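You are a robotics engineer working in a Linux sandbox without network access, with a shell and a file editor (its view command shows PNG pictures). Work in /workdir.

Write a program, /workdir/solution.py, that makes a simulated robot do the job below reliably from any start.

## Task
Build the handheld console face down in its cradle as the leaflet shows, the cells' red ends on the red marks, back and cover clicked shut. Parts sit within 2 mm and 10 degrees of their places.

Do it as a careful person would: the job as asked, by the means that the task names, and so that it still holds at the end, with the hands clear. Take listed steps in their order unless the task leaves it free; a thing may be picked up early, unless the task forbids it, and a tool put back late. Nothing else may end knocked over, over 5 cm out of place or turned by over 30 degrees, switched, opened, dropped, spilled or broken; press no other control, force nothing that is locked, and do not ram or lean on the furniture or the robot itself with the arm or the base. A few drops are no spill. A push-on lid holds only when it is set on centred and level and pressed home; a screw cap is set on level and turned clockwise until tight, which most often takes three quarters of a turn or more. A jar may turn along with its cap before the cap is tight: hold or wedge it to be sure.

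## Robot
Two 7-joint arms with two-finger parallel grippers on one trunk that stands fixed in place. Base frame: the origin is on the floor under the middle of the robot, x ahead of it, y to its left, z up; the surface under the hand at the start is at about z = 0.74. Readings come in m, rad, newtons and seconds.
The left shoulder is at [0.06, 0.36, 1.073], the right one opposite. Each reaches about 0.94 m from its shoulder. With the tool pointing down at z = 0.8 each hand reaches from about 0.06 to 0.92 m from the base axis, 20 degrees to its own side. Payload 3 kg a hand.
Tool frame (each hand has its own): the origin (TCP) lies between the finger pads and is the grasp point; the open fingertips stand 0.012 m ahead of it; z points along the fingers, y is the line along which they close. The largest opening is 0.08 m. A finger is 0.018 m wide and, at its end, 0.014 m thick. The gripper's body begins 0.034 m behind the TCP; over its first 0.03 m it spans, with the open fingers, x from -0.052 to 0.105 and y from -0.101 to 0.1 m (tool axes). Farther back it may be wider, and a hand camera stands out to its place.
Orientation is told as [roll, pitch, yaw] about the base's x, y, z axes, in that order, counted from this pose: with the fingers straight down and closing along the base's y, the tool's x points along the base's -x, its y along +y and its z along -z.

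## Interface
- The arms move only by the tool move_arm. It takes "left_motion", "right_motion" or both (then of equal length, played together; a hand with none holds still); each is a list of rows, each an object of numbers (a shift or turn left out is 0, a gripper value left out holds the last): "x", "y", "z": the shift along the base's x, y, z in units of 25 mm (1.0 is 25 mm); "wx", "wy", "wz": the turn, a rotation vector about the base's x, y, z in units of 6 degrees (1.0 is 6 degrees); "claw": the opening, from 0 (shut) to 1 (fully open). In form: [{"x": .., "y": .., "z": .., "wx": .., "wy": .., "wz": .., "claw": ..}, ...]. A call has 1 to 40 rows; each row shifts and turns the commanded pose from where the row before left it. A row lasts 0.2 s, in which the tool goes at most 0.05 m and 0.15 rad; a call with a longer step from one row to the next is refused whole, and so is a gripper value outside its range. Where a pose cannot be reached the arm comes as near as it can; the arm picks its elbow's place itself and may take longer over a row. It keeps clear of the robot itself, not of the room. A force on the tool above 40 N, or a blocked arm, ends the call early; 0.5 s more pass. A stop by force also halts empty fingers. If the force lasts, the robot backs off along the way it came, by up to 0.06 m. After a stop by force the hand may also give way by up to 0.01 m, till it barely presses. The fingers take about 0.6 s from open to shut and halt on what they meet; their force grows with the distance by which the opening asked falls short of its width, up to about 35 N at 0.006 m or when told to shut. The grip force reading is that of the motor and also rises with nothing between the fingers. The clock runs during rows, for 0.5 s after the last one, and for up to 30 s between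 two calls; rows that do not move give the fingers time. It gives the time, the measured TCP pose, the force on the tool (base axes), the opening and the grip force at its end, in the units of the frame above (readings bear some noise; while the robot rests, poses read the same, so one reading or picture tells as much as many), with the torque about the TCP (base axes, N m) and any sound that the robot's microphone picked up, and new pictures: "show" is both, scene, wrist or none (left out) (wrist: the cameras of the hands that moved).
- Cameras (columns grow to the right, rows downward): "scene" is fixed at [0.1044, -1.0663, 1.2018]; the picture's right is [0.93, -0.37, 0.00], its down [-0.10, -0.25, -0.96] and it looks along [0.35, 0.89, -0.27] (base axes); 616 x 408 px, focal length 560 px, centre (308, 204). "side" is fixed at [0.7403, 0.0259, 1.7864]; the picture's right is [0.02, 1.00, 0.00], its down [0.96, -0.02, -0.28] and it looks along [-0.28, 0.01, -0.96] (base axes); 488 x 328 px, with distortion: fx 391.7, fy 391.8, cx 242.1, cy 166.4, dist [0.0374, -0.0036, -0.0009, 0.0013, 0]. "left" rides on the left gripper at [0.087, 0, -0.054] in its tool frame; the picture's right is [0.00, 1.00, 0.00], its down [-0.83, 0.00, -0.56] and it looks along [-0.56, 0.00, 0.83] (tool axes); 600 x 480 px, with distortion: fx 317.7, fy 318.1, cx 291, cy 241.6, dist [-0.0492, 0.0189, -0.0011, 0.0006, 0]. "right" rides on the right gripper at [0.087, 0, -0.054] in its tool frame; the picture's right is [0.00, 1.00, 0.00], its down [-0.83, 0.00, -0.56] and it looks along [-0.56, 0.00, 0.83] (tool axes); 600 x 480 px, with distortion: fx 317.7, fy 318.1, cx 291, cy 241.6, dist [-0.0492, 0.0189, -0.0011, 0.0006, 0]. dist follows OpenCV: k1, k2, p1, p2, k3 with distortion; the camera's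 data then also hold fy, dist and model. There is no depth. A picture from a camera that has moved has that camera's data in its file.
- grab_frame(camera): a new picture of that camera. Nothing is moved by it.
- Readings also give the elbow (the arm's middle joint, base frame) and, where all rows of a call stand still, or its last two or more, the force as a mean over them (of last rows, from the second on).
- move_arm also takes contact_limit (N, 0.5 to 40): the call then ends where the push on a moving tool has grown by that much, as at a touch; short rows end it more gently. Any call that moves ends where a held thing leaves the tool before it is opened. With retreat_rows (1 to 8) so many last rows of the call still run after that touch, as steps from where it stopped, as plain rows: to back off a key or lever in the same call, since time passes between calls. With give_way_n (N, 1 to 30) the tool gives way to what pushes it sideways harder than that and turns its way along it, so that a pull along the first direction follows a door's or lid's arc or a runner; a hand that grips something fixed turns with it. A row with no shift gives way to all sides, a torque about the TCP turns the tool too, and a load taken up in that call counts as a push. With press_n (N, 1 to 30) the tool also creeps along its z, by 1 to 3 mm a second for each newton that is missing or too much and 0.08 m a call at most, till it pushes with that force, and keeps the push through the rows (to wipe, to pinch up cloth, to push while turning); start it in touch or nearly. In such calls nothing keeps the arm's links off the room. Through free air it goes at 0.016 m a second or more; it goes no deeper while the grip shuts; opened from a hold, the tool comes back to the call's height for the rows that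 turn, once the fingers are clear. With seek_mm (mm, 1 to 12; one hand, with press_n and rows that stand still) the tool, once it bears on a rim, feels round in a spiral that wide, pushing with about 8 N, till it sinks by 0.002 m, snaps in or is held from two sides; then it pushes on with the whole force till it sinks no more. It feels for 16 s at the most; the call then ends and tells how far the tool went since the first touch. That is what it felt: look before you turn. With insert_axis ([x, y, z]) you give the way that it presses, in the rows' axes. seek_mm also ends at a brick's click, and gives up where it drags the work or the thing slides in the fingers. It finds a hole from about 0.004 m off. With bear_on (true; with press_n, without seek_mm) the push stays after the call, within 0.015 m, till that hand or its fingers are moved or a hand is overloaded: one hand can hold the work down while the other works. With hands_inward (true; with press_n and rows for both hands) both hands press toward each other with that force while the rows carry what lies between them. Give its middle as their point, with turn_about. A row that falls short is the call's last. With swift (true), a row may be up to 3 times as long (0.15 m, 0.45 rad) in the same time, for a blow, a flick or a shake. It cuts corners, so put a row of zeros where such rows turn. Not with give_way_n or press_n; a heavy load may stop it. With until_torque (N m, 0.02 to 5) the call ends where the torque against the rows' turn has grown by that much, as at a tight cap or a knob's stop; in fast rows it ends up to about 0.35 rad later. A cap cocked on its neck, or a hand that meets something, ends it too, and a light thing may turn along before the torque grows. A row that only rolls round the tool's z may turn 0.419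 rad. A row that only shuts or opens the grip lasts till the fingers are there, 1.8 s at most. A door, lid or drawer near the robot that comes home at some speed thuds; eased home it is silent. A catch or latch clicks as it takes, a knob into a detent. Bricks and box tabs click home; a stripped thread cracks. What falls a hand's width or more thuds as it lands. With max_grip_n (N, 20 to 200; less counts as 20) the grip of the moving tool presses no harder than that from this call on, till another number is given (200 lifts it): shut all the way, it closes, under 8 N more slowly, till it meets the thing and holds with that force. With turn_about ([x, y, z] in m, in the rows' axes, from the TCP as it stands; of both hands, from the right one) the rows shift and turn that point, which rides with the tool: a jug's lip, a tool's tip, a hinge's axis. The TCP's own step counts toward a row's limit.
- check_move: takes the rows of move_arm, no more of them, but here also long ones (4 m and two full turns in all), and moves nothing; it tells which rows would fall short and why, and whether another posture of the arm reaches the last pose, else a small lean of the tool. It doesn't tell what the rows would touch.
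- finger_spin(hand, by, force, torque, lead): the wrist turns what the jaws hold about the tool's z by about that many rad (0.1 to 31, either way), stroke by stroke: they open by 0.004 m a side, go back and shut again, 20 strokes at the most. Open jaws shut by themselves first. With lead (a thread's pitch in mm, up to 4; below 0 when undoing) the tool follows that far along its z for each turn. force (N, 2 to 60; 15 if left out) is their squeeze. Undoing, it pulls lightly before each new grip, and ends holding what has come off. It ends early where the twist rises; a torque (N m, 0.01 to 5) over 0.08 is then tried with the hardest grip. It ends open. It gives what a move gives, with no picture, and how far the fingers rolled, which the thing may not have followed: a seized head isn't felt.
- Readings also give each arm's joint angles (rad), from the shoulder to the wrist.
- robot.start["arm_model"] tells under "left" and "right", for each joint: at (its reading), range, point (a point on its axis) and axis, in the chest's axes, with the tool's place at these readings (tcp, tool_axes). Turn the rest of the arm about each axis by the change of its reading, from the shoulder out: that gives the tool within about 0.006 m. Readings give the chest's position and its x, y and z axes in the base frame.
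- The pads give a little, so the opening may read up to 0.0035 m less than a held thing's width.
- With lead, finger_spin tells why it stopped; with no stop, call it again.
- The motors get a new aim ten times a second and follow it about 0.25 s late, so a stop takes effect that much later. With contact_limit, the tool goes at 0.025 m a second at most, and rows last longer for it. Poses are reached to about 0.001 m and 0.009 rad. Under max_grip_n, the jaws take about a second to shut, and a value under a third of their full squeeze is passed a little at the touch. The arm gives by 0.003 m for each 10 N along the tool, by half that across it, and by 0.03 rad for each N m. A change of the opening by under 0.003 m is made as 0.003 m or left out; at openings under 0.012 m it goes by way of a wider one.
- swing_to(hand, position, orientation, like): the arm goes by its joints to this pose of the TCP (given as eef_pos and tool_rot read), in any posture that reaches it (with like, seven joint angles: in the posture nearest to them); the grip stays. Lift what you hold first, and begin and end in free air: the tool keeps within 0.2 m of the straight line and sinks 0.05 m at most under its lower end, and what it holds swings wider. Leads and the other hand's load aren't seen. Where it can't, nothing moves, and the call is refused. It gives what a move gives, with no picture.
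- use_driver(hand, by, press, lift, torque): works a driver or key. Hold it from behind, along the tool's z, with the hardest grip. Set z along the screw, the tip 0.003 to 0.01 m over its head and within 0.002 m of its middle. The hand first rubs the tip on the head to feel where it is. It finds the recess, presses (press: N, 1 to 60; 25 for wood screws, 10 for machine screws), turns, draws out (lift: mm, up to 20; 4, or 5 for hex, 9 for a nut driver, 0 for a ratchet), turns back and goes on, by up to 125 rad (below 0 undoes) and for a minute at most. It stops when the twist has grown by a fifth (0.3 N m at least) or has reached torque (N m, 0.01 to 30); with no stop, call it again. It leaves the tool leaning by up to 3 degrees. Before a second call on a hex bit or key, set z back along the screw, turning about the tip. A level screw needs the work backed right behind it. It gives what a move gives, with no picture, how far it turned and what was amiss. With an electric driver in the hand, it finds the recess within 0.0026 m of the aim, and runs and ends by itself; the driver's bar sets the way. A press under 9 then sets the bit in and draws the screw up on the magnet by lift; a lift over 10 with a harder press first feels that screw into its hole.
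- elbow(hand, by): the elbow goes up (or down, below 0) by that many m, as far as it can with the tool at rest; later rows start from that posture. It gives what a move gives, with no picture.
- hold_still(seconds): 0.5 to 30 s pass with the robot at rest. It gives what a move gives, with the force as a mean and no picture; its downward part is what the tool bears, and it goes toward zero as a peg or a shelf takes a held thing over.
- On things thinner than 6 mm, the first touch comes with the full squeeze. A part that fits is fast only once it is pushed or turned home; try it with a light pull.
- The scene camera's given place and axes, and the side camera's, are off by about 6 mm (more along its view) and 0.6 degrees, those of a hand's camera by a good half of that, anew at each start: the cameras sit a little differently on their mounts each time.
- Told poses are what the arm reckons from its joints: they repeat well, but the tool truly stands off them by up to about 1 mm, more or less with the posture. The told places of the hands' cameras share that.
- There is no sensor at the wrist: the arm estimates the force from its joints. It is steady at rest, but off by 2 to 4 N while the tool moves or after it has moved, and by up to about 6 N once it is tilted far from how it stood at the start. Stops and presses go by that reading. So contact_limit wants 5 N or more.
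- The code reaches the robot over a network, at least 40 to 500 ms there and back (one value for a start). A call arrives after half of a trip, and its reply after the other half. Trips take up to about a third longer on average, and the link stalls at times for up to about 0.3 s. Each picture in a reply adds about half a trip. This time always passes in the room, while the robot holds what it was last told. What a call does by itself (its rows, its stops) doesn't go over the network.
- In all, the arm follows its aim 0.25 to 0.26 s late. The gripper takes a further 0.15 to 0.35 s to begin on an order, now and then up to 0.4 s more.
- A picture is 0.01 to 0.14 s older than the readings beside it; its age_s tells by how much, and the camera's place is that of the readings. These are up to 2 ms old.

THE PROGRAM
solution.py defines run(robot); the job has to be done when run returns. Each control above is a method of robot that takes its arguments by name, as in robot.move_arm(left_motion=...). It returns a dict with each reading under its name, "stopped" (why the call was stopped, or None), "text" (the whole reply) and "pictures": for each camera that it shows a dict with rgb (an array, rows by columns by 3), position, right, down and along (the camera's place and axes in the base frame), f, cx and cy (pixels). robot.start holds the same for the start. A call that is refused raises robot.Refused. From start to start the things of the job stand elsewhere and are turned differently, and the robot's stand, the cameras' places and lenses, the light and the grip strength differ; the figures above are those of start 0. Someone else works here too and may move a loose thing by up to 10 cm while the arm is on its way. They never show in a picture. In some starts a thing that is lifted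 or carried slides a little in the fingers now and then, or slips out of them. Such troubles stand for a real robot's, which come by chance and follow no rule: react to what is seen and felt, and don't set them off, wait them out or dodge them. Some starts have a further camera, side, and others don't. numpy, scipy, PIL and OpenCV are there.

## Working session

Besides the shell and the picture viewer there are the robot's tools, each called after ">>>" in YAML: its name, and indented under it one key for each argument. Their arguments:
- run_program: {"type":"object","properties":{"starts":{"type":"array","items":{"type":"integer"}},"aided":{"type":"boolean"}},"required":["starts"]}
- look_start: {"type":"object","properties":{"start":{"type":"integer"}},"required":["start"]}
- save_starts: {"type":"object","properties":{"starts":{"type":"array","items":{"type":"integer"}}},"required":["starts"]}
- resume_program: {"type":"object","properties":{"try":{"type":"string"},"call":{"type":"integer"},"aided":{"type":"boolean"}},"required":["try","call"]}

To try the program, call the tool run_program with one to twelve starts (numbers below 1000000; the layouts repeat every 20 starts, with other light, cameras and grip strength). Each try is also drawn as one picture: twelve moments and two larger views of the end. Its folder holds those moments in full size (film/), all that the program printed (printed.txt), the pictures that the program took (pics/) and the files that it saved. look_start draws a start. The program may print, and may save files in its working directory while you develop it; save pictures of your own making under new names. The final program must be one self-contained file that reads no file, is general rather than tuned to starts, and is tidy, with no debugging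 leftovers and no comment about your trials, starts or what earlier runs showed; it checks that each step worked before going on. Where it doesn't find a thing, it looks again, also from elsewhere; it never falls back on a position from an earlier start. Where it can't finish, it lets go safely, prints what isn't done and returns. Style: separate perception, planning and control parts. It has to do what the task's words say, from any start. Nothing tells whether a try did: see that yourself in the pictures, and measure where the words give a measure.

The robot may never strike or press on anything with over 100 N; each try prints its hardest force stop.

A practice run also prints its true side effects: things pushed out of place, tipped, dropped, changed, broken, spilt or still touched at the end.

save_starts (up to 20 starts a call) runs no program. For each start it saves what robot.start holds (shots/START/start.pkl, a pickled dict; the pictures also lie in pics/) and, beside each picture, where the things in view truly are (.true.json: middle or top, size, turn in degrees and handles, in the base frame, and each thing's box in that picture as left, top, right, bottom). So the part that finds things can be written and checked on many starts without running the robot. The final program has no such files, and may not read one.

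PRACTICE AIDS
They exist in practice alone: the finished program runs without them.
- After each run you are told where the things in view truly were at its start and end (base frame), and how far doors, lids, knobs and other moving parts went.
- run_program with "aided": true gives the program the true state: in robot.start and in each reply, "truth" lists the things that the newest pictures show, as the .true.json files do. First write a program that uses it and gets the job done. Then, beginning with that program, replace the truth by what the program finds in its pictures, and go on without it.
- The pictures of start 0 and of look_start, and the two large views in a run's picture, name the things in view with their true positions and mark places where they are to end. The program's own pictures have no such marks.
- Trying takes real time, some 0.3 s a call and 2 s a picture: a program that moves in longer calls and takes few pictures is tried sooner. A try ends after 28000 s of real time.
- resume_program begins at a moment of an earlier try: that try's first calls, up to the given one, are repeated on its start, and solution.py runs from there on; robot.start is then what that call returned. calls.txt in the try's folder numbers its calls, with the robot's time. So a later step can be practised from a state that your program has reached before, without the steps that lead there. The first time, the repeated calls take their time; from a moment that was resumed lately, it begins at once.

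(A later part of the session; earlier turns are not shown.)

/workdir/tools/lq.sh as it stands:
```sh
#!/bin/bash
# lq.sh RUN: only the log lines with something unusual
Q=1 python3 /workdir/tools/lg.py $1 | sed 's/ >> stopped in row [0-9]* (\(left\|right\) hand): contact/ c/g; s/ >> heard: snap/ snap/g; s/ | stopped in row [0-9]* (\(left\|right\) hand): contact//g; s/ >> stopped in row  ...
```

>>> run_program:
  starts: [141,145,150,155,157,151,143,161,142,144,146,147]
  aided: true

```text
start 141: the program ran to its end; ended at 1933 s after 798 calls; force stops 0; side effects: none; picture: runs/053_start141/film.png
truly, at the start (base frame, m): cross key middle [0.512, -0.396, 0.759], turned -167.0 degrees; round key middle [0.616, -0.04, 0.759], turned 13.0 degrees; round key middle [0.571, -0.392, 0.759], turned 82.0 degrees; start key strip middle [0.607, -0.149, 0.759], turned 141.0 degrees; shoulder key middle [0.599, -0.104, 0.759], turned 80.0 degrees; shoulder key middle [0.57, -0.304, 0.759], turned 51.0 degrees; rubber pad middle [0.672, -0.239, 0.764], turned -90.0 degrees; rubber pad middle [0.672, -0.339, 0.764], turned -90.0 degrees; screen module middle [0.757, -0.249, 0.764], turned -90.0 degrees; loudspeaker middle [0.831, -0.358, 0.744], turned 104.0 degrees; circuit board middle [0.642, 0.171, 0.767], turned -90.0 degrees; back shell middle [0.779, 0.232, 0.765], turned 13.0 degrees; penlight cell middle [0.546, 0.116, 0.766], turned -90.0 degrees; penlight cell middle [0.546, 0.026, 0.766], turned -90.0 degrees; cell cover middle [0.517, 0.274, 0.763], turned -117.0 degrees; front shell middle [0.687, -0.059, 0.77], turned -90.0 degrees
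truly, at the end (base frame, m): cross key middle [0.691, -0.113, 0.763], turned 179.0 degrees; start key strip middle [0.661, -0.059, 0.763], turned 90.0 degrees; shoulder key middle [0.726, -0.006, 0.768], turned -91.0 degrees; shoulder key middle [0.725, -0.114, 0.768], turned -91.0 degrees; rubber pad middle [0.691, -0.113, 0.77], turned -90.0 degrees; rubber pad middle [0.693, -0.006, 0.77], turned -90.0 degrees; screen module middle [0.695, -0.059, 0.766], turned -90.0 degrees; loudspeaker middle [0.663, -0.004, 0.767], turned -169.0 degrees; circuit board middle [0.687, -0.059, 0.778], turned -90.0 degrees; back shell middle [0.687, -0.059, 0.786], turned -91.0 degrees; penlight cell middle [0.679, -0.059, 0.793], turned 90.0 degrees; penlight cell middle [0.697, -0.059, 0.793], turned -90.0 degrees; cell cover middle [0.687, -0.059, 0.795], turned -91.0 degrees; patch lead middle [0.556, 0.501, 0.743]; patch lead middle [0.555, -0.556, 0.743]; patch lead middle [0.555, 0.433, 0.743]
The console is built.
15 parts, t 1932.9 setbacks 0

start 145: the program ran to its end; ended at 1410 s after 528 calls; force stops 0; side effects: none; picture: runs/053_start145/film.png
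truly, at the start (base frame, m): cross key middle [0.404, -0.097, 0.759], turned -27.0 degrees; round key middle [0.424, -0.168, 0.759], turned -1.0 degrees; round key middle [0.501, -0.003, 0.759], turned 59.0 degrees; start key strip middle [0.467, -0.389, 0.745], turned 116.0 degrees; shoulder key middle [0.508, 0.115, 0.759], turned -2.0 degrees; shoulder key middle [0.467, -0.097, 0.759], turned 93.0 degrees; rubber pad middle [0.572, -0.189, 0.764], turned -90.0 degrees; rubber pad middle [0.572, -0.289, 0.764], turned -90.0 degrees; screen module middle [0.657, -0.199, 0.764], turned -90.0 degrees; loudspeaker middle [0.69, -0.111, 0.758], turned -167.0 degrees; circuit board middle [0.542, 0.221, 0.767], turned -90.0 degrees; back shell middle [0.647, 0.221, 0.765], turned -90.0 degrees; penlight cell middle [0.446, 0.166, 0.766], turned -90.0 degrees; penlight cell middle [0.446, 0.076, 0.766], turned -90.0 degrees; cell cover middle [0.42, 0.348, 0.761], turned -29.0 degrees; front shell middle [0.587, -0.009, 0.77], turned -90.0 degrees
truly, at the end (base frame, m): cross key middle [0.591, -0.063, 0.763], turned 0.0 degrees; round key middle [0.598, 0.053, 0.763], turned 14.0 degrees; round key middle [0.585, 0.037, 0.763], turned 56.0 degrees; start key strip middle [0.561, -0.01, 0.763], turned 91.0 degrees; shoulder key middle [0.626, 0.045, 0.768], turned -89.0 degrees; shoulder key middle [0.626, -0.063, 0.768], turned -90.0 degrees; rubber pad middle [0.592, -0.063, 0.77], turned -88.0 degrees; rubber pad middle [0.592, 0.045, 0.77], turned -88.0 degrees; screen module middle [0.596, -0.009, 0.766], turned -90.0 degrees; loudspeaker middle [0.563, 0.045, 0.767], turned -138.0 degrees; circuit board middle [0.588, -0.009, 0.778], turned -89.0 degrees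; back shell middle [0.588, -0.009, 0.786], turned -90.0 degrees; penlight cell middle [0.579, -0.009, 0.793], turned 91.0 degrees; penlight cell middle [0.597, -0.009, 0.793], turned -89.0 degrees; cell cover middle [0.588, -0.009, 0.795], turned -90.0 degrees; patch lead middle [0.455, -0.506, 0.743]
Trying to seat the cover: the place is taken.
The console is built.
15 parts, t 1409.7 setbacks 1

start 150: the program ran to its end; ended at 1363 s after 563 calls; force stops 0; side effects: none; picture: runs/053_start150/film.png
truly, at the start (base frame, m): cross key middle [0.475, -0.257, 0.759], turned -127.0 degrees; round key middle [0.417, 0.038, 0.759], turned 170.0 degrees; round key middle [0.49, 0.038, 0.759], turned -70.0 degrees; start key strip middle [0.516, -0.028, 0.759], turned -124.0 degrees; shoulder key middle [0.558, -0.297, 0.745], turned -3.0 degrees; shoulder key middle [0.394, -0.064, 0.744], turned 89.0 degrees; rubber pad middle [0.572, -0.089, 0.764], turned -90.0 degrees; rubber pad middle [0.572, -0.189, 0.764], turned -90.0 degrees; screen module middle [0.657, -0.099, 0.764], turned -90.0 degrees; loudspeaker middle [0.707, -0.279, 0.744], turned -9.0 degrees; circuit board middle [0.542, 0.321, 0.767], turned -90.0 degrees; back shell middle [0.647, 0.321, 0.765], turned -90.0 degrees; penlight cell middle [0.446, 0.266, 0.766], turned -90.0 degrees; penlight cell middle [0.446, 0.176, 0.766], turned -90.0 degrees; cell cover middle [0.438, 0.394, 0.763], turned 83.0 degrees; front shell middle [0.587, 0.091, 0.77], turned -90.0 degrees
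truly, at the end (base frame, m): cross key middle [0.591, 0.037, 0.763], turned -90.0 degrees; start key strip middle [0.56, 0.09, 0.763], turned -90.0 degrees; shoulder key middle [0.626, 0.145, 0.768], turned -91.0 degrees; shoulder key middle [0.626, 0.036, 0.768], turned -90.0 degrees; rubber pad middle [0.591, 0.037, 0.77], turned -89.0 degrees; rubber pad middle [0.592, 0.145, 0.77], turned -88.0 degrees; screen module middle [0.595, 0.09, 0.766], turned -90.0 degrees; loudspeaker middle [0.563, 0.145, 0.767], turned 156.0 degrees; circuit board middle [0.587, 0.091, 0.778], turned -90.0 degrees; back shell middle [0.588, 0.091, 0.786], turned -90.0 degrees; cell cover middle [0.588, 0.091, 0.795], turned 90.0 degrees; patch lead middle [0.455, -0.475, 0.743]; patch lead middle [0.455, 0.583, 0.743]; patch lead middle [0.455, -0.406, 0.743]; monitor plug middle [0.551, -0.497, 0.746], turned -90.0 degrees; monitor plug middle [0.551, -0.455, 0.746], turned -90.0 degrees
Trying to seat the far cell: the part did not go in.
The console is built.
15 parts, t 1363.1 setbacks 1

start 155: the program ran to its end; ended at 1636 s after 653 calls; force stops 0; side effects: none; picture: runs/053_start155/film.png
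truly, at the start (base frame, m): cross key middle [0.676, -0.289, 0.745], turned -17.0 degrees; round key middle [0.497, 0.127, 0.759], turned 107.0 degrees; start key strip middle [0.445, -0.007, 0.759], turned 100.0 degrees; shoulder key middle [0.44, -0.385, 0.744], turned -52.0 degrees; shoulder key middle [0.383, -0.055, 0.759], turned 7.0 degrees; rubber pad middle [0.522, -0.189, 0.764], turned -90.0 degrees; rubber pad middle [0.522, -0.289, 0.764], turned -90.0 degrees; screen module middle [0.607, -0.199, 0.764], turned -90.0 degrees; loudspeaker middle [0.566, -0.135, 0.758], turned 91.0 degrees; circuit board middle [0.492, 0.221, 0.767], turned -90.0 degrees; back shell middle [0.597, 0.221, 0.765], turned -90.0 degrees; penlight cell middle [0.396, 0.166, 0.766], turned -90.0 degrees; penlight cell middle [0.396, 0.076, 0.766], turned -90.0 degrees; cell cover middle [0.397, 0.35, 0.763], turned 0.0 degrees; handheld leaflet middle [0.774, 0.037, 0.873], turned -90.0 degrees; phono plug middle [0.499, -0.485, 0.746], turned -90.0 degrees
truly, at the end (base frame, m): cross key middle [0.542, -0.063, 0.763], turned 0.0 degrees; start key strip middle [0.511, -0.009, 0.763], turned 90.0 degrees; shoulder key middle [0.576, 0.045, 0.768], turned -90.0 degrees; shoulder key middle [0.576, -0.063, 0.768], turned -90.0 degrees; rubber pad middle [0.541, -0.063, 0.77], turned -90.0 degrees; rubber pad middle [0.542, 0.045, 0.77], turned -89.0 degrees; screen module middle [0.546, -0.009, 0.766], turned -90.0 degrees; loudspeaker middle [0.513, 0.047, 0.767], turned 114.0 degrees; circuit board middle [0.537, -0.009, 0.778], turned -90.0 degrees; back shell middle [0.537, -0.009, 0.786], turned -90.0 degrees; penlight cell middle [0.529, -0.009, 0.793], turned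 90.0 degrees; penlight cell middle [0.546, -0.009, 0.793], turned -90.0 degrees; cell cover middle [0.537, -0.009, 0.795], turned -90.0 degrees; patch lead middle [0.405, -0.506, 0.743]; patch lead middle [0.405, 0.483, 0.743]; patch lead middle [0.406, 0.551, 0.743]
Trying to seat the blue key: the part slipped out of the fingers.
Trying to seat the left shoulder key: the fingers met something on their way down.
Trying to seat the left shoulder key: the fingers met something on their way down.
Trying to seat the left shoulder key: the fingers met something on their way down.
Trying to seat the left shoulder key: the part slipped out of the fingers.
Trying to seat the far cell: the part has slid in the fingers.
The console is built.
15 parts, t 1636.3 setbacks 6

start 157: the program ran to its end; ended at 1174 s after 503 calls; force stops 0; side effects: none; picture: runs/053_start157/film.png
truly, at the start (base frame, m): cross key middle [0.506, -0.028, 0.759], turned 140.0 degrees; round key middle [0.465, 0.309, 0.759], turned -32.0 degrees; round key middle [0.459, 0.279, 0.759], turned 55.0 degrees; start key strip middle [0.509, -0.21, 0.759], turned -57.0 degrees; shoulder key middle [0.512, 0.124, 0.759], turned -46.0 degrees; shoulder key middle [0.435, -0.275, 0.744], turned 175.0 degrees; rubber pad middle [0.622, -0.089, 0.764], turned -90.0 degrees; rubber pad middle [0.622, -0.189, 0.764], turned -90.0 degrees; screen module middle [0.707, -0.099, 0.764], turned -90.0 degrees; loudspeaker middle [0.623, -0.265, 0.758], turned 52.0 degrees; circuit board middle [0.592, 0.321, 0.767], turned -90.0 degrees; back shell middle [0.697, 0.321, 0.765], turned -90.0 degrees; penlight cell middle [0.496, 0.266, 0.766], turned -90.0 degrees; penlight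 cell middle [0.496, 0.176, 0.766], turned -90.0 degrees; cell cover middle [0.473, 0.365, 0.763], turned 167.0 degrees; phono plug middle [0.599, -0.385, 0.746], turned -90.0 degrees
truly, at the end (base frame, m): start key strip middle [0.61, 0.092, 0.763], turned -90.0 degrees; shoulder key middle [0.676, 0.146, 0.768], turned -89.0 degrees; rubber pad middle [0.641, 0.038, 0.77], turned -88.0 degrees; rubber pad middle [0.642, 0.146, 0.77], turned -89.0 degrees; screen module middle [0.645, 0.091, 0.766], turned -90.0 degrees; loudspeaker middle [0.613, 0.146, 0.767], turned 91.0 degrees; circuit board middle [0.637, 0.092, 0.778], turned -90.0 degrees; back shell middle [0.638, 0.092, 0.786], turned -90.0 degrees; penlight cell middle [0.628, 0.092, 0.793], turned 90.0 degrees; penlight cell middle [0.646, 0.092, 0.793], turned -91.0 degrees; cell cover middle [0.638, 0.092, 0.795], turned 90.0 degrees; patch lead middle [0.506, -0.475, 0.743]; patch lead middle [0.505, -0.406, 0.743]; monitor plug middle [0.601, -0.497, 0.746], turned -90.0 degrees; monitor plug middle [0.601, -0.455, 0.746], turned -90.0 degrees; phono plug middle [0.599, -0.427, 0.746], turned -90.0 degrees
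Trying to seat the far cell: the part has slid in the fingers.
The console is built.
15 parts, t 1173.9 setbacks 1

start 151: the program ran to its end; ended at 1545 s after 627 calls; force stops 0; side effects: none; picture: runs/053_start151/film.png
truly, at the start (base frame, m): cross key middle [0.577, -0.154, 0.759], turned -109.0 degrees; round key middle [0.65, -0.151, 0.759], turned 29.0 degrees; round key middle [0.565, -0.097, 0.759], turned 14.0 degrees; start key strip middle [0.547, -0.343, 0.744], turned -90.0 degrees; shoulder key middle [0.565, 0.034, 0.759], turned -104.0 degrees; shoulder key middle [0.664, -0.321, 0.759], turned 37.0 degrees; rubber pad middle [0.722, -0.239, 0.764], turned -90.0 degrees; rubber pad middle [0.722, -0.339, 0.764], turned -90.0 degrees; screen module middle [0.807, -0.249, 0.764], turned -90.0 degrees; loudspeaker middle [0.773, -0.184, 0.758], turned -65.0 degrees; circuit board middle [0.692, 0.171, 0.767], turned -90.0 degrees; back shell middle [0.825, 0.233, 0.765], turned 158.0 degrees; penlight cell middle [0.596, 0.116, 0.766], turned -90.0 degrees; penlight cell middle [0.596, 0.026, 0.766], turned -90.0 degrees; cell cover middle [0.54, 0.206, 0.759], turned 115.0 degrees; front shell middle [0.737, -0.059, 0.77], turned -90.0 degrees
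truly, at the end (base frame, m): cross key middle [0.74, -0.113, 0.763], turned -90.0 degrees; round key middle [0.735, -0.012, 0.763], turned 12.0 degrees; start key strip middle [0.709, -0.059, 0.763], turned -90.0 degrees; shoulder key middle [0.775, -0.005, 0.768], turned -90.0 degrees; shoulder key middle [0.775, -0.113, 0.768], turned -91.0 degrees; rubber pad middle [0.74, -0.113, 0.77], turned -90.0 degrees; rubber pad middle [0.742, -0.005, 0.77], turned -88.0 degrees; screen module middle [0.744, -0.059, 0.766], turned -90.0 degrees; loudspeaker middle [0.713, -0.004, 0.767], turned -53.0 degrees; circuit board middle [0.737, -0.059, 0.778], turned -91.0 degrees; back shell middle [0.737, -0.059, 0.786], turned -90.0 degrees; penlight cell middle [0.728, -0.059, 0.793], turned 90.0 degrees; penlight cell middle [0.746, -0.059, 0.793], turned -90.0 degrees; cell cover middle [0.737, -0.059, 0.795], turned 90.0 degrees; patch lead middle [0.606, 0.501, 0.743]; patch lead middle [0.605, -0.556, 0.743]
Trying to seat the left shoulder key: the part is not where it was.
Trying to seat the cover: the place is taken.
The console is built.
15 parts, t 1545.3 setbacks 2

start 143: the program ran to its end; ended at 1349 s after 542 calls; force stops 0; side effects: none; picture: runs/053_start143/film.png
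truly, at the start (base frame, m): cross key middle [0.511, 0.033, 0.759], turned -160.0 degrees; round key middle [0.542, -0.067, 0.759], turned 14.0 degrees; start key strip middle [0.392, -0.285, 0.744], turned 85.0 degrees; shoulder key middle [0.391, -0.166, 0.753], turned -171.0 degrees; shoulder key middle [0.455, -0.333, 0.745], turned 0.0 degrees; rubber pad middle [0.572, -0.139, 0.764], turned -90.0 degrees; rubber pad middle [0.572, -0.239, 0.764], turned -90.0 degrees; screen module middle [0.657, -0.149, 0.764], turned -90.0 degrees; loudspeaker middle [0.703, -0.259, 0.758], turned 7.0 degrees; circuit board middle [0.542, 0.271, 0.767], turned -90.0 degrees; back shell middle [0.663, 0.369, 0.765], turned 95.0 degrees; penlight cell middle [0.446, 0.216, 0.766], turned -90.0 degrees; penlight cell middle [0.446, 0.126, 0.766], turned -90.0 degrees; cell cover middle [0.406, 0.385, 0.757], turned 56.0 degrees; phono plug middle [0.549, -0.435, 0.746], turned -90.0 degrees; patch lead middle [0.455, -0.456, 0.743]
truly, at the end (base frame, m): cross key middle [0.591, -0.014, 0.763], turned -90.0 degrees; start key strip middle [0.56, 0.041, 0.763], turned 91.0 degrees; shoulder key middle [0.626, -0.013, 0.768], turned -90.0 degrees; rubber pad middle [0.591, -0.013, 0.77], turned -89.0 degrees; rubber pad middle [0.592, 0.095, 0.77], turned -88.0 degrees; screen module middle [0.595, 0.041, 0.766], turned -90.0 degrees; loudspeaker middle [0.563, 0.096, 0.767], turned 45.0 degrees; circuit board middle [0.587, 0.041, 0.778], turned -90.0 degrees; back shell middle [0.587, 0.041, 0.786], turned -90.0 degrees; penlight cell middle [0.578, 0.041, 0.793], turned 90.0 degrees; penlight cell middle [0.597, 0.041, 0.793], turned -90.0 degrees; cell cover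 middle [0.587, 0.041, 0.795], turned 90.0 degrees; patch lead middle [0.455, 0.533, 0.743]; patch lead middle [0.456, -0.525, 0.743]; patch lead middle [0.455, -0.456, 0.743]; patch lead middle [0.456, 0.601, 0.743]
Trying to seat the cover: the place is taken.
The console is built.
15 parts, t 1348.7 setbacks 1

start 161: the program ran to its end; ended at 1484 s after 590 calls; force stops 0; side effects: none; picture: runs/053_start161/film.png
truly, at the start (base frame, m): cross key middle [0.512, -0.396, 0.759], turned -167.0 degrees; round key middle [0.616, -0.04, 0.759], turned 13.0 degrees; round key middle [0.571, -0.392, 0.759], turned 82.0 degrees; start key strip middle [0.607, -0.149, 0.759], turned 141.0 degrees; shoulder key middle [0.599, -0.104, 0.759], turned 80.0 degrees; shoulder key middle [0.57, -0.304, 0.759], turned 51.0 degrees; rubber pad middle [0.672, -0.239, 0.764], turned -90.0 degrees; rubber pad middle [0.672, -0.339, 0.764], turned -90.0 degrees; screen module middle [0.757, -0.249, 0.764], turned -90.0 degrees; loudspeaker middle [0.831, -0.358, 0.744], turned 104.0 degrees; circuit board middle [0.642, 0.171, 0.767], turned -90.0 degrees; back shell middle [0.779, 0.232, 0.765], turned 13.0 degrees; penlight cell middle [0.546, 0.116, 0.766], turned -90.0 degrees; penlight cell middle [0.546, 0.026, 0.766], turned -90.0 degrees; cell cover middle [0.517, 0.274, 0.763], turned -117.0 degrees; front shell middle [0.687, -0.059, 0.77], turned -90.0 degrees
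truly, at the end (base frame, m): cross key middle [0.692, -0.114, 0.763], turned 180.0 degrees; round key middle [0.686, -0.013, 0.763], turned 113.0 degrees; start key strip middle [0.661, -0.059, 0.763], turned 90.0 degrees; shoulder key middle [0.726, -0.114, 0.768], turned -90.0 degrees; shoulder key middle [0.726, -0.006, 0.768], turned -90.0 degrees; rubber pad middle [0.691, -0.114, 0.77], turned -89.0 degrees; rubber pad middle [0.692, -0.005, 0.77], turned -88.0 degrees; screen module middle [0.696, -0.059, 0.766], turned -90.0 degrees; loudspeaker middle [0.664, -0.005, 0.767], turned -51.0 degrees; circuit board middle [0.688, -0.06, 0.778], turned -90.0 degrees; back shell middle [0.688, -0.059, 0.786], turned -90.0 degrees; penlight cell middle [0.679, -0.059, 0.793], turned 90.0 degrees; penlight cell middle [0.697, -0.059, 0.793], turned -90.0 degrees; cell cover middle [0.688, -0.059, 0.795], turned -90.0 degrees; patch lead middle [0.556, 0.501, 0.743]; patch lead middle [0.555, -0.556, 0.743]
The console is built.
15 parts, t 1483.9 setbacks 0

start 142: the program ran to its end; ended at 1370 s after 542 calls; force stops 1, the hardest at 40 N; side effects: none; picture: runs/053_start142/film.png
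truly, at the start (base frame, m): cross key middle [0.676, -0.242, 0.745], turned -102.0 degrees; round key middle [0.54, -0.051, 0.745], turned -125.0 degrees; round key middle [0.582, 0.177, 0.759], turned 89.0 degrees; start key strip middle [0.56, -0.185, 0.759], turned -1.0 degrees; shoulder key middle [0.647, 0.107, 0.759], turned -154.0 degrees; shoulder key middle [0.639, -0.188, 0.759], turned -50.0 degrees; rubber pad middle [0.722, -0.039, 0.764], turned -90.0 degrees; rubber pad middle [0.722, -0.139, 0.764], turned -90.0 degrees; screen module middle [0.807, -0.049, 0.764], turned -90.0 degrees; loudspeaker middle [0.859, -0.094, 0.758], turned -139.0 degrees; circuit board middle [0.692, 0.371, 0.767], turned -90.0 degrees; back shell middle [0.825, 0.454, 0.765], turned 81.0 degrees; penlight cell middle [0.596, 0.316, 0.766], turned -90.0 degrees; penlight cell middle [0.596, 0.226, 0.766], turned -90.0 degrees; cell cover middle [0.561, 0.424, 0.763], turned 63.0 degrees; patch lead middle [0.605, -0.356, 0.743]
truly, at the end (base frame, m): cross key middle [0.742, 0.087, 0.763], turned -90.0 degrees; start key strip middle [0.71, 0.14, 0.763], turned 90.0 degrees; shoulder key middle [0.776, 0.195, 0.768], turned -90.0 degrees; shoulder key middle [0.776, 0.087, 0.768], turned -90.0 degrees; rubber pad middle [0.742, 0.087, 0.77], turned -89.0 degrees; rubber pad middle [0.742, 0.195, 0.77], turned -88.0 degrees; screen module middle [0.745, 0.141, 0.766], turned -90.0 degrees; loudspeaker middle [0.713, 0.196, 0.767], turned -121.0 degrees; circuit board middle [0.738, 0.141, 0.778], turned -90.0 degrees; back shell middle [0.738, 0.141, 0.786], turned -90.0 degrees; penlight cell middle [0.729, 0.141, 0.793], turned 91.0 degrees; penlight cell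 middle [0.747, 0.141, 0.793], turned -90.0 degrees; cell cover middle [0.738, 0.141, 0.795], turned 90.0 degrees; patch lead middle [0.605, -0.425, 0.743]; patch lead middle [0.605, 0.633, 0.743]; patch lead middle [0.605, -0.356, 0.743]
The console is built.
15 parts, t 1370.1 setbacks 0

start 144: the program ran to its end; ended at 690 s after 226 calls; force stops 0; side effects: none; picture: runs/053_start144/film.png
truly, at the start (base frame, m): cross key middle [0.462, -0.036, 0.759], turned 87.0 degrees; round key middle [0.544, -0.139, 0.759], turned 67.0 degrees; round key middle [0.499, -0.144, 0.759], turned 165.0 degrees; start key strip middle [0.604, -0.141, 0.759], turned 162.0 degrees; shoulder key middle [0.57, -0.397, 0.745], turned 148.0 degrees; shoulder key middle [0.524, -0.244, 0.759], turned 94.0 degrees; rubber pad middle [0.622, -0.189, 0.764], turned -90.0 degrees; rubber pad middle [0.622, -0.289, 0.764], turned -90.0 degrees; screen module middle [0.707, -0.199, 0.764], turned -90.0 degrees; loudspeaker middle [0.697, -0.355, 0.758], turned 104.0 degrees; circuit board middle [0.592, 0.221, 0.767], turned -90.0 degrees; back shell middle [0.697, 0.221, 0.765], turned -90.0 degrees; penlight cell middle [0.496, 0.166, 0.766], turned -90.0 degrees; penlight cell middle [0.496, 0.076, 0.766], turned -90.0 degrees; cell cover middle [0.588, 0.356, 0.761], turned 166.0 degrees; phono plug middle [0.599, -0.485, 0.746], turned -90.0 degrees
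truly, at the end (base frame, m): cross key middle [0.641, -0.063, 0.763], turned 90.0 degrees; start key strip middle [0.654, -0.106, 0.758], turned -177.0 degrees; shoulder key middle [0.676, -0.062, 0.768], turned -90.0 degrees; shoulder key middle [0.675, 0.046, 0.768], turned -90.0 degrees; rubber pad middle [0.622, -0.189, 0.764], turned -90.0 degrees; rubber pad middle [0.622, -0.289, 0.764], turned -90.0 degrees; screen module middle [0.707, -0.199, 0.764], turned -90.0 degrees; loudspeaker middle [0.697, -0.355, 0.758], turned 104.0 degrees; circuit board middle [0.592, 0.221, 0.767], turned -90.0 degrees; back shell middle [0.697, 0.221, 0.765], turned -90.0 degrees; penlight cell middle [0.496, 0.166, 0.766], turned -90.0 degrees; penlight cell middle [0.496, 0.076, 0.766], turned -90.0 degrees; cell cover middle [0.588, 0.356, 0.761], turned 166.0 degrees; patch lead middle [0.505, 0.483, 0.743]; patch lead middle [0.505, -0.506, 0.743]; patch lead middle [0.506, 0.551, 0.743]
Stopped: the start key strip was not found. Not fitted: start key strip, loudspeaker, screen, teal pad, purple pad, circuit board, back shell, near cell, far cell, cover.
5 parts, t 690.0 setbacks 0

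start 146: the program ran to its end; ended at 1482 s after 572 calls; force stops 0; side effects: none; picture: runs/053_start146/film.png
truly, at the start (base frame, m): cross key middle [0.405, -0.055, 0.759], turned 115.0 degrees; round key middle [0.475, 0.189, 0.759], turned -98.0 degrees; round key middle [0.45, 0.114, 0.759], turned -173.0 degrees; start key strip middle [0.51, 0.026, 0.759], turned 132.0 degrees; shoulder key middle [0.477, -0.186, 0.759], turned -123.0 degrees; shoulder key middle [0.477, -0.289, 0.745], turned -178.0 degrees; rubber pad middle [0.572, -0.089, 0.764], turned -90.0 degrees; rubber pad middle [0.572, -0.189, 0.764], turned -90.0 degrees; screen module middle [0.657, -0.099, 0.764], turned -90.0 degrees; loudspeaker middle [0.737, -0.238, 0.748], turned -104.0 degrees; circuit board middle [0.542, 0.321, 0.767], turned -90.0 degrees; back shell middle [0.647, 0.321, 0.765], turned -90.0 degrees; penlight cell middle [0.446, 0.266, 0.766], turned -90.0 degrees; penlight cell middle [0.446, 0.176, 0.766], turned -90.0 degrees; cell cover middle [0.485, 0.45, 0.763], turned -137.0 degrees; front shell middle [0.587, 0.091, 0.77], turned -90.0 degrees
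truly, at the end (base frame, m): cross key middle [0.592, 0.038, 0.763], turned 90.0 degrees; start key strip middle [0.561, 0.092, 0.763], turned 90.0 degrees; shoulder key middle [0.626, 0.038, 0.768], turned -91.0 degrees; shoulder key middle [0.626, 0.146, 0.768], turned -90.0 degrees; rubber pad middle [0.592, 0.037, 0.77], turned -90.0 degrees; rubber pad middle [0.592, 0.145, 0.77], turned -90.0 degrees; screen module middle [0.595, 0.092, 0.766], turned -90.0 degrees; loudspeaker middle [0.563, 0.147, 0.767], turned -82.0 degrees; circuit board middle [0.587, 0.091, 0.778], turned -90.0 degrees; back shell middle [0.588, 0.091, 0.786], turned -90.0 degrees; penlight cell middle [0.579, 0.091, 0.793], turned 90.0 degrees; penlight cell middle [0.597, 0.091, 0.793], turned -90.0 degrees; cell cover middle [0.588, 0.091, 0.795], turned -90.0 degrees; patch lead middle [0.456, -0.475, 0.743]; patch lead middle [0.455, 0.583, 0.743]; patch lead middle [0.455, -0.406, 0.743]
Trying to seat the purple pad: the part has slid in the fingers.
The console is built.
15 parts, t 1481.7 setbacks 1

start 147: the program ran to its end; ended at 1561 s after 628 calls; force stops 0; side effects: none; picture: runs/053_start147/film.png
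truly, at the start (base frame, m): cross key middle [0.589, 0.017, 0.759], turned 103.0 degrees; round key middle [0.514, -0.072, 0.759], turned -157.0 degrees; round key middle [0.597, 0.089, 0.759], turned -21.0 degrees; start key strip middle [0.549, -0.383, 0.744], turned -168.0 degrees; shoulder key middle [0.602, -0.124, 0.759], turned 9.0 degrees; shoulder key middle [0.513, -0.332, 0.759], turned 41.0 degrees; rubber pad middle [0.672, -0.189, 0.764], turned -90.0 degrees; rubber pad middle [0.672, -0.289, 0.764], turned -90.0 degrees; screen module middle [0.757, -0.199, 0.764], turned -90.0 degrees; loudspeaker middle [0.765, 0.012, 0.758], turned -77.0 degrees; circuit board middle [0.642, 0.221, 0.767], turned -90.0 degrees; back shell middle [0.775, 0.308, 0.765], turned -7.0 degrees; penlight cell middle [0.546, 0.166, 0.766], turned -90.0 degrees; penlight cell middle [0.546, 0.076, 0.766], turned -90.0 degrees; cell cover middle [0.515, 0.251, 0.763], turned -148.0 degrees; front shell middle [0.687, -0.009, 0.77], turned -90.0 degrees
truly, at the end (base frame, m): cross key middle [0.692, -0.063, 0.763], turned 90.0 degrees; round key middle [0.699, 0.053, 0.763], turned -145.0 degrees; start key strip middle [0.661, -0.01, 0.763], turned -90.0 degrees; shoulder key middle [0.726, -0.064, 0.768], turned -90.0 degrees; rubber pad middle [0.692, -0.064, 0.77], turned -89.0 degrees; rubber pad middle [0.692, 0.045, 0.77], turned -88.0 degrees; screen module middle [0.695, -0.01, 0.766], turned -90.0 degrees; loudspeaker middle [0.663, 0.045, 0.767], turned -75.0 degrees; circuit board middle [0.688, -0.009, 0.778], turned -90.0 degrees; back shell middle [0.688, -0.009, 0.786], turned -90.0 degrees; penlight cell middle [0.679, -0.009, 0.793], turned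 89.0 degrees; penlight cell middle [0.697, -0.009, 0.793], turned -90.0 degrees; cell cover middle [0.688, -0.009, 0.795], turned -90.0 degrees; patch lead middle [0.555, 0.483, 0.743]; patch lead middle [0.555, -0.506, 0.743]; patch lead middle [0.556, 0.551, 0.743]
Trying to seat the left shoulder key: the part slipped out of the fingers.
Trying to seat the screen: the part has slid in the fingers.
Trying to seat the far cell: the part slipped out of the fingers.
Trying to seat the cover: the part has slid in the fingers.
The console is built.
15 parts, t 1560.8 setbacks 4
```

```bash
cd /workdir; bash tools/lq.sh 053 520; echo; grep -n "START KEY" -A30 runs/053_start144/log.txt | cut -c1-200; grep -n "passed its limit" -B6 -A6 runs/053_start142/log.txt | cut -c1-260
```

```text
== 053_start141
 [leaflet -38.0 216.0]
552.4 LOUDSPEAK: seen(142,-299,-12 t180 s0.58 w3.0) restR 18>36 d0.0 NOBOX seen(-118,-64,1 t180 s0.68 w4.2) restR 36>48 d0.0 seen(-114,-69,2 t180 s0.59 w3.4) restL 30>42 d0.0 REF[-0.7, -1.67, -0.01, -0.0, 0.0, -0.0, 0.42] seen(-116,-52,2 t180 s0.61 w3.9) restL 30>12 d0.0 seen(-124,-53,2 t180 s0.64 w3.8) restL 36>48 d0.0 seen(-115,-42,2 t180 s0.62 w3.9) restR 30>0 d0.0 seen(-123,-41,2 t180 s0.64 w4.0) restR 30>42 d0.0 seen(-114,-46,1 t180 s0.70 w3.9) restL 18>0 d0.0 seen(-122,-39,2 t180 s0.64 w3.7) restL 6>0 d0.0 se
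== 053_start142
 [leaflet -0.5 218.5]
781.5 TEAL PAD: restR 24>24 d1.5 SEATL 0>0 d6.0 >> stopped in row 1 (left hand): the force on the tool passed its limit at 40 N (the readings are from after the ok
== 053_start143
 [leaflet -12.0 216.0]
138.4 BLUE KEY: seen(-191,209,-16 t78 s0.31 w0.8) [leaflet -11.5 215.5] [nothing at [-0.  0. 12.]] seen(-191,209,-16 t72 s0.38 w0.9) restL 30>42 d0.0 SEATL 0>0 d3.7 ok
1208.1 COVER: seen(-176,343,-12 t26 s0.67 w3.6) restL 26>0 d0.0 [SETBACK the place is taken] seen(-176,343,-11 t24 s0.70 w3.7) restL 24>0 d0.0 SEATL 0>0 d0.0 CHECK(0.1,-0.1,2.1|0,1,0|0.37) c snap CHECK(-0.1,0.2,1.0|0,2,0|0.42)
== 053_start144
 [leaflet 0.0 218.0]
427.9 START KEY: seen(17,-104,-3 t90 s0.34 w1.0) [nothing at [ -34.21 -513.75  -13.  ]] seen(67,-339,-3 t119 s0.13 w-2.1) [leaflet 0.0 219.0] seen(18,-103,-4 t77 s0.38 w0.5) [nothing at [ -3.61 -24.13  14.7 ]] [nothing at [  85.13 -164.13    1.  ]] [leaflet 0.5 219.5] seen(17,-104,-3 t90 s0.31 w0.2) [nothing at [ 16.47 -98.84   1.  ]] seen(66,-343,-8 t70 s0.11 w-2.6) [nothing at [ -34.18 -514.24  -13.  ]] [leaflet 0.0 219.0]
== 053_start145
 [leaflet 30.5 215.5]
330.3 LEFT SHOU: restR 0>0 d0.0 LIFT[0.0, 0.05, -2.05, 0.84, 0.14, -0.59, 0.54] SEATR 0>0 d4.0 ok
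1243.5 COVER: seen(-166,356,-8 t18 s0.62 w3.1) restL 18>0 d0.0 [SETBACK the place is taken] seen(-167,356,-8 t18 s0.58 w2.9) restL 18>0 d0.0 c SEATL 0>0 d0.0 CHECK(0.3,0.3,2.0|-0,-2,-0|0.37) c snap CHECK(-0.0,-0.3,0.9|0,2,0|0.37)
== 053_start146
 [leaflet 0.5 218.5]
196.7 RED KEY: seen(-112,98,-3 t0 s0.27 w1.1) seen(-144,68,3 t0 s0.22 w-1.4) seen(-142,162,9 t58 s0.27 w-1.5) seen(52,248,-4 t0 s0.21 w-1.6) [leaflet 0.0 219.0] SEATL 0>0 d9.0 ok
910.0 PURPLE PA: SEATR 0>0 d6.8 HOVER[-0.98, -0.07, -0.66, 0.19, 0.76, -0.21, 0.28] [SETBACK the part has slid in the fingers] SEATR 0>0 d6.8 CHECK(0.2,-0.5,2.1|4,1,1|0.56) c ok
== 053_start147
 [leaflet -4.5 215.5]
314.4 LEFT SHOU: restR 0>0 d0.0 SEATL 0>0 d4.0 LEFT_TOOL [SETBACK the part slipped out of the fingers] restR 0>0 d0.0 seen(-120,-30,-6 t0 s0.40 w1.8) SEATL 0>0 d4.0 ok
562.1 START KEY: seen(-139,-369,-16 t88 s0.35 w0.8) [nothing at [ -40.34 -513.42  -13.  ]] seen(88,20,-2 t124 s0.14 w-2.2) [nothing at [103.73 133.99   1.  ]] [leaflet -4.5 215.5] seen(89,17,-2 t133 s0.13 w-2.2) seen(-139,-370,-17 t74 s0.40 w1.2) restR 14>48 d0.0 SEATR 0>0 d9.5 ok
855.2 SCREEN: SEATR 0>0 d3.1 [SETBACK the part has slid in the fingers] SEATR 0>0 d3.1 ok
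1319.3 FAR CELL: SEATL 0>0 d5.6 LEFT_TOOL [SETBACK the part slipped out of the fingers] SEATL 0>0 d5.6 CHECK(-0.2,0.3,6.9|1,1,1|0.43) snap CHECK(-0.1,0.3,1.0|-0,-0,0|0.42)
1428.8 COVER: SEATL 0>0 d0.0 HOVER[2.36, -0.26, 2.73, 0.02, -0.43, 0.56, 0.29] c [SETBACK the part has slid in the fingers] SEATL 0>0 d0.0 CHECK(0.4,0.1,1.6|0,0,-0|0.38) c snap CHECK(0.0,-0.0,1.1|-0,2,-0|0.40)
== 053_start150
 [leaflet -34.0 216.0]
388.9 RIGHT SHO: seen(-187,-156,-16 t93 s0.45 w1.8) restR 51>30 d0.0 seen(-149,-100,3 t180 s0.42 w1.8) restR 48>30 d0.9 seen(-127,-78,-1 t94 s0.46 w2.0) restL 28>42 d0.2 REF[-0.99, 1.61, 0.02, 0.01, -0.0, -0.47, 0.53] LIFT[0.01, -0.16, -2.3, -0.71, -0.22, 0.34, 0.51] SEATL 0>0 d0.0 ok
1145.1 FAR CELL: SEATL 0>0 d5.6 c [SETBACK the part did not go in] SEATL 0>0 d5.6 CHECK(0.1,0.2,6.6|0,0,-0|0.49) c snap ok
== 053_start151
 [leaflet -17.5 217.5]
144.5 BLUE KEY: [leaflet -17.5 217.5] [nothing at [-0.  0. 12.]] SEATR 0>0 d8.1 ok
287.4 CROSS KEY: SEATR 0>0 d9.0 HOVER[-0.28, -0.62, -0.16, 1.23, -0.95, 2.85, 0.41] ok
338.5 LEFT SHOU: restR 0>0 d0.0 REF[1.03, 2.23, 0.0, 0.0, -0.0, -0.12, 0.03] [SETBACK the part is not where it was] restR 0>0 d0.0 SEATL 10>10 d2.4 ok
1391.8 COVER: seen(-194,264,-9 t20 s0.60 w3.5) restR 20>0 d0.0 [SETBACK the place is taken] seen(-195,264,-9 t17 s0.57 w3.4) restR 17>0 d0.0 SEATR 0>0 d0.0 CHECK(-0.2,-0.2,1.7|0,-1,-0|0.40) snap ok
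== 053_start155
 [leaflet 45.5 215.5]
128.3 BLUE KEY: SEATR 0>0 d3.7 LEFT_TOOL [SETBACK the part slipped out of the fingers] SEATR 0>0 d8.1 ok
251.7 CROSS KEY: [nothing at [ 139.84 -279.65  -13.  ]] seen(-156,-40,-1 t90 s0.14 w-1.0) seen(-143,88,8 t48 s0.28 w-1.9) seen(-135,178,13 t90 s0.18 w-2.3) [leaflet 45.5 215.5] seen(-153,-40,-1 t90 s0.13 w-1.7) restR 0>0 d0.0 [SHORT right [ 292.9 -196.4  840.4] [-442.55  103.12   53.09   -2.01   -3.66   28.56] -60 [1.389, -0.276, -1.037, 3.033, -0.986, 0.335, 0.979]] SEATR 0>0 d9.0 ok
475.0 LEFT SHOU: seen(-93,-372,-15 t92 s0.47 w1.4) restR 2>0 d0.0 REF[-0.51, -0.39, 0.01, -0.0, 0.0, 0.01, 0.34] c [SETBACK the fingers met something on their way down] seen(-93,-373,-15 t92 s0.46 w1.4) restR 2>0 d0.0 c [SETBACK the fingers met something on their way down] seen(-93,-372,-15 t90 s0.37 w0.8) rescR 18>18 d0.0 tight c [SETBACK the fingers met something on their way down] seen(-93,-372,-15 t93 s0.45 w1.2) restR 7>6 d0.0 LEFT_TOOL [SETBACK the part slipped out of the fingers] seen(-96,-219,-1 t90 s0.50 w
707.4 RIGHT SHO: SEATR 0>0 d0.0 REF[-1.7, -0.45, 0.0, -0.0, -0.0, -0.23, 0.33] HOVER[-0.22, 0.18, -0.36, -0.18, -2.51, -0.47, 0.33] ok
815.1 LOUDSPEAK: seen(29,-126,-8 t0 s0.22 w1.0) [nothing at [-106.51  366.86  -14.4 ]] seen(-140,102,10 t180 s0.11 w-3.7) seen(-43,183,-1 t39 s0.14 w-2.1) [leaflet 45.5 215.5] SEATR 0>0 d5.7 ok
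1386.9 FAR CELL: SEATL 0>0 d5.6 HOVER[1.4, -0.06, 2.25, 0.37, 0.08, -0.19, 0.43] [SETBACK the part has slid in the fingers] SEATL 0>0 d5.6 CHECK(0.0,0.4,6.6|1,0,0|0.47) c snap ok
== 053_start157
 [leaflet 15.0 217.0]
963.8 FAR CELL: SEATL 0>0 d5.6 HOVER[1.32, 0.05, 1.95, 0.03, 0.23, -0.56, 0.46] [SETBACK the part has slid in the fingers] SEATL 0>0 d5.6 CHECK(-0.2,-0.1,6.9|1,1,0|0.46) c snap CHECK(0.1,0.2,1.2|-0,-3,-0|0.46)
== 053_start161
 [leaflet -37.5 215.5]
573.4 LOUDSPEAK: seen(146,-298,-13 t180 s0.63 w3.3) restR 12>36 d0.0 tight seen(-124,-57,2 t180 s0.62 w3.6) restR 36>48 d0.0 settle13(0.5,0.5,0.6) seen(-114,-60,2 t180 s0.62 w3.9) restL 24>48 d0.0 seen(-114,-55,2 t180 s0.64 w3.8) restR 24>36 d0.0 seen(-122,-46,3 t115 s0.41 w1.1) restR 32>42 d0.0 SEATR 0>0 d5.7 ok

79: 427.9 START KEY STRIP
80- 443.6   seen right [  17.4 -103.9   -2.8] tilt 90 doubt 0.47 sup 0.34 worth 0.98 n3 TRUE [-0.3  1.   0.8] tilt 74
81- 452.0   nothing at [ -34.21 -513.75  -13.  ]
82- 461.6   seen right [  66.8 -339.1   -2.6] tilt 119 doubt 0.99 sup 0.13 worth -2.10 n3 TRUE [-46.2 242.1   3. ] tilt 74
83- 489.7   leaflet 0.0 219.0
84- 516.6   seen left [  17.5 -103.3   -3.7] tilt 77 doubt 0.46 sup 0.38 worth 0.52 n6 TRUE [-0.4  0.5  0.5] tilt 74
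85- 541.3   nothing at [ -3.61 -24.13  14.7 ]
86- 550.2   nothing at [  85.13 -164.13    1.  ]
87- 575.9   leaflet 0.5 219.5
88- 604.0   seen right [  17.4 -103.8   -3.2] tilt 90 doubt 0.37 sup 0.31 worth 0.22 n7 TRUE [-0.5  0.9  1.2] tilt 74
89- 630.0   nothing at [ 16.47 -98.84   1.  ]
90- 652.0   seen right [  66.1 -342.7   -7.6] tilt 70 doubt 0.99 sup 0.11 worth -2.61 n6 TRUE [-49.6 249.4   4. ] tilt 74
91- 658.5   nothing at [ -34.18 -514.24  -13.  ]
92- 685.5   leaflet 0.0 219.0
93- 690.0 peak MB 237
151- 827.3    down [ 0.03 -0.39  2.32  0.05 -0.05  0.1 ] [-0.1  0.4  0.6] entry 2.6 drop 2.6
152- 841.4   seen right [ -99.9 -131.8   -5.7] tilt 0 doubt 0.09 sup 0.58 worth 4.42 n3 TRUE [ 0.4  0.  -0.2] tilt 0
153- 847.7   plan SEAT left w 33 open 42 lean 0>0 yaw -89>-90 drop 6.0 tcp [ 0.   0.  11.8]  
154- 853.4    shell [ 0.48 -0.38  0.04 -0.09 -0.06 -0.24] 0.42
155- 858.5    refined [-0.16 -0.03  0.03 -0.    0.   -0.14] 0.46
156- 869.4    settle 6 [ 0.41  0.68 -0.13] [ 0.   -0.17 -0.07] 0.1 
157: 872.6      >> stopped in row 1 (left hand): the force on the tool passed its limit at 40 N (the readings are from after the stop); the commanded pose is now the measured one
158- 872.6    gripped 31.0 of 33.0 1.8
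159- 874.3    lifted [-0.   -0.12 -0.28 -0.06  0.   -0.11] 0.43 31.0
160- 877.7    hover [ 0.5  -0.05 -0.33  0.07  0.08  0.05] 0.47 31.0
161- 882.9    settle 4 [ 0.05 -0.23 -0.09] [-0.42  0.23  0.06] 0.4 
162- 883.7    hover [ 0.27 -0.03 -0.19 -0.13  0.09 -0.09] 0.44 31.0
163- 883.7    down [ 0.   -0.14  5.55 -0.42  0.23  0.06] [-1.6  0.1 -0.5] entry 5.7 drop 5.7
```

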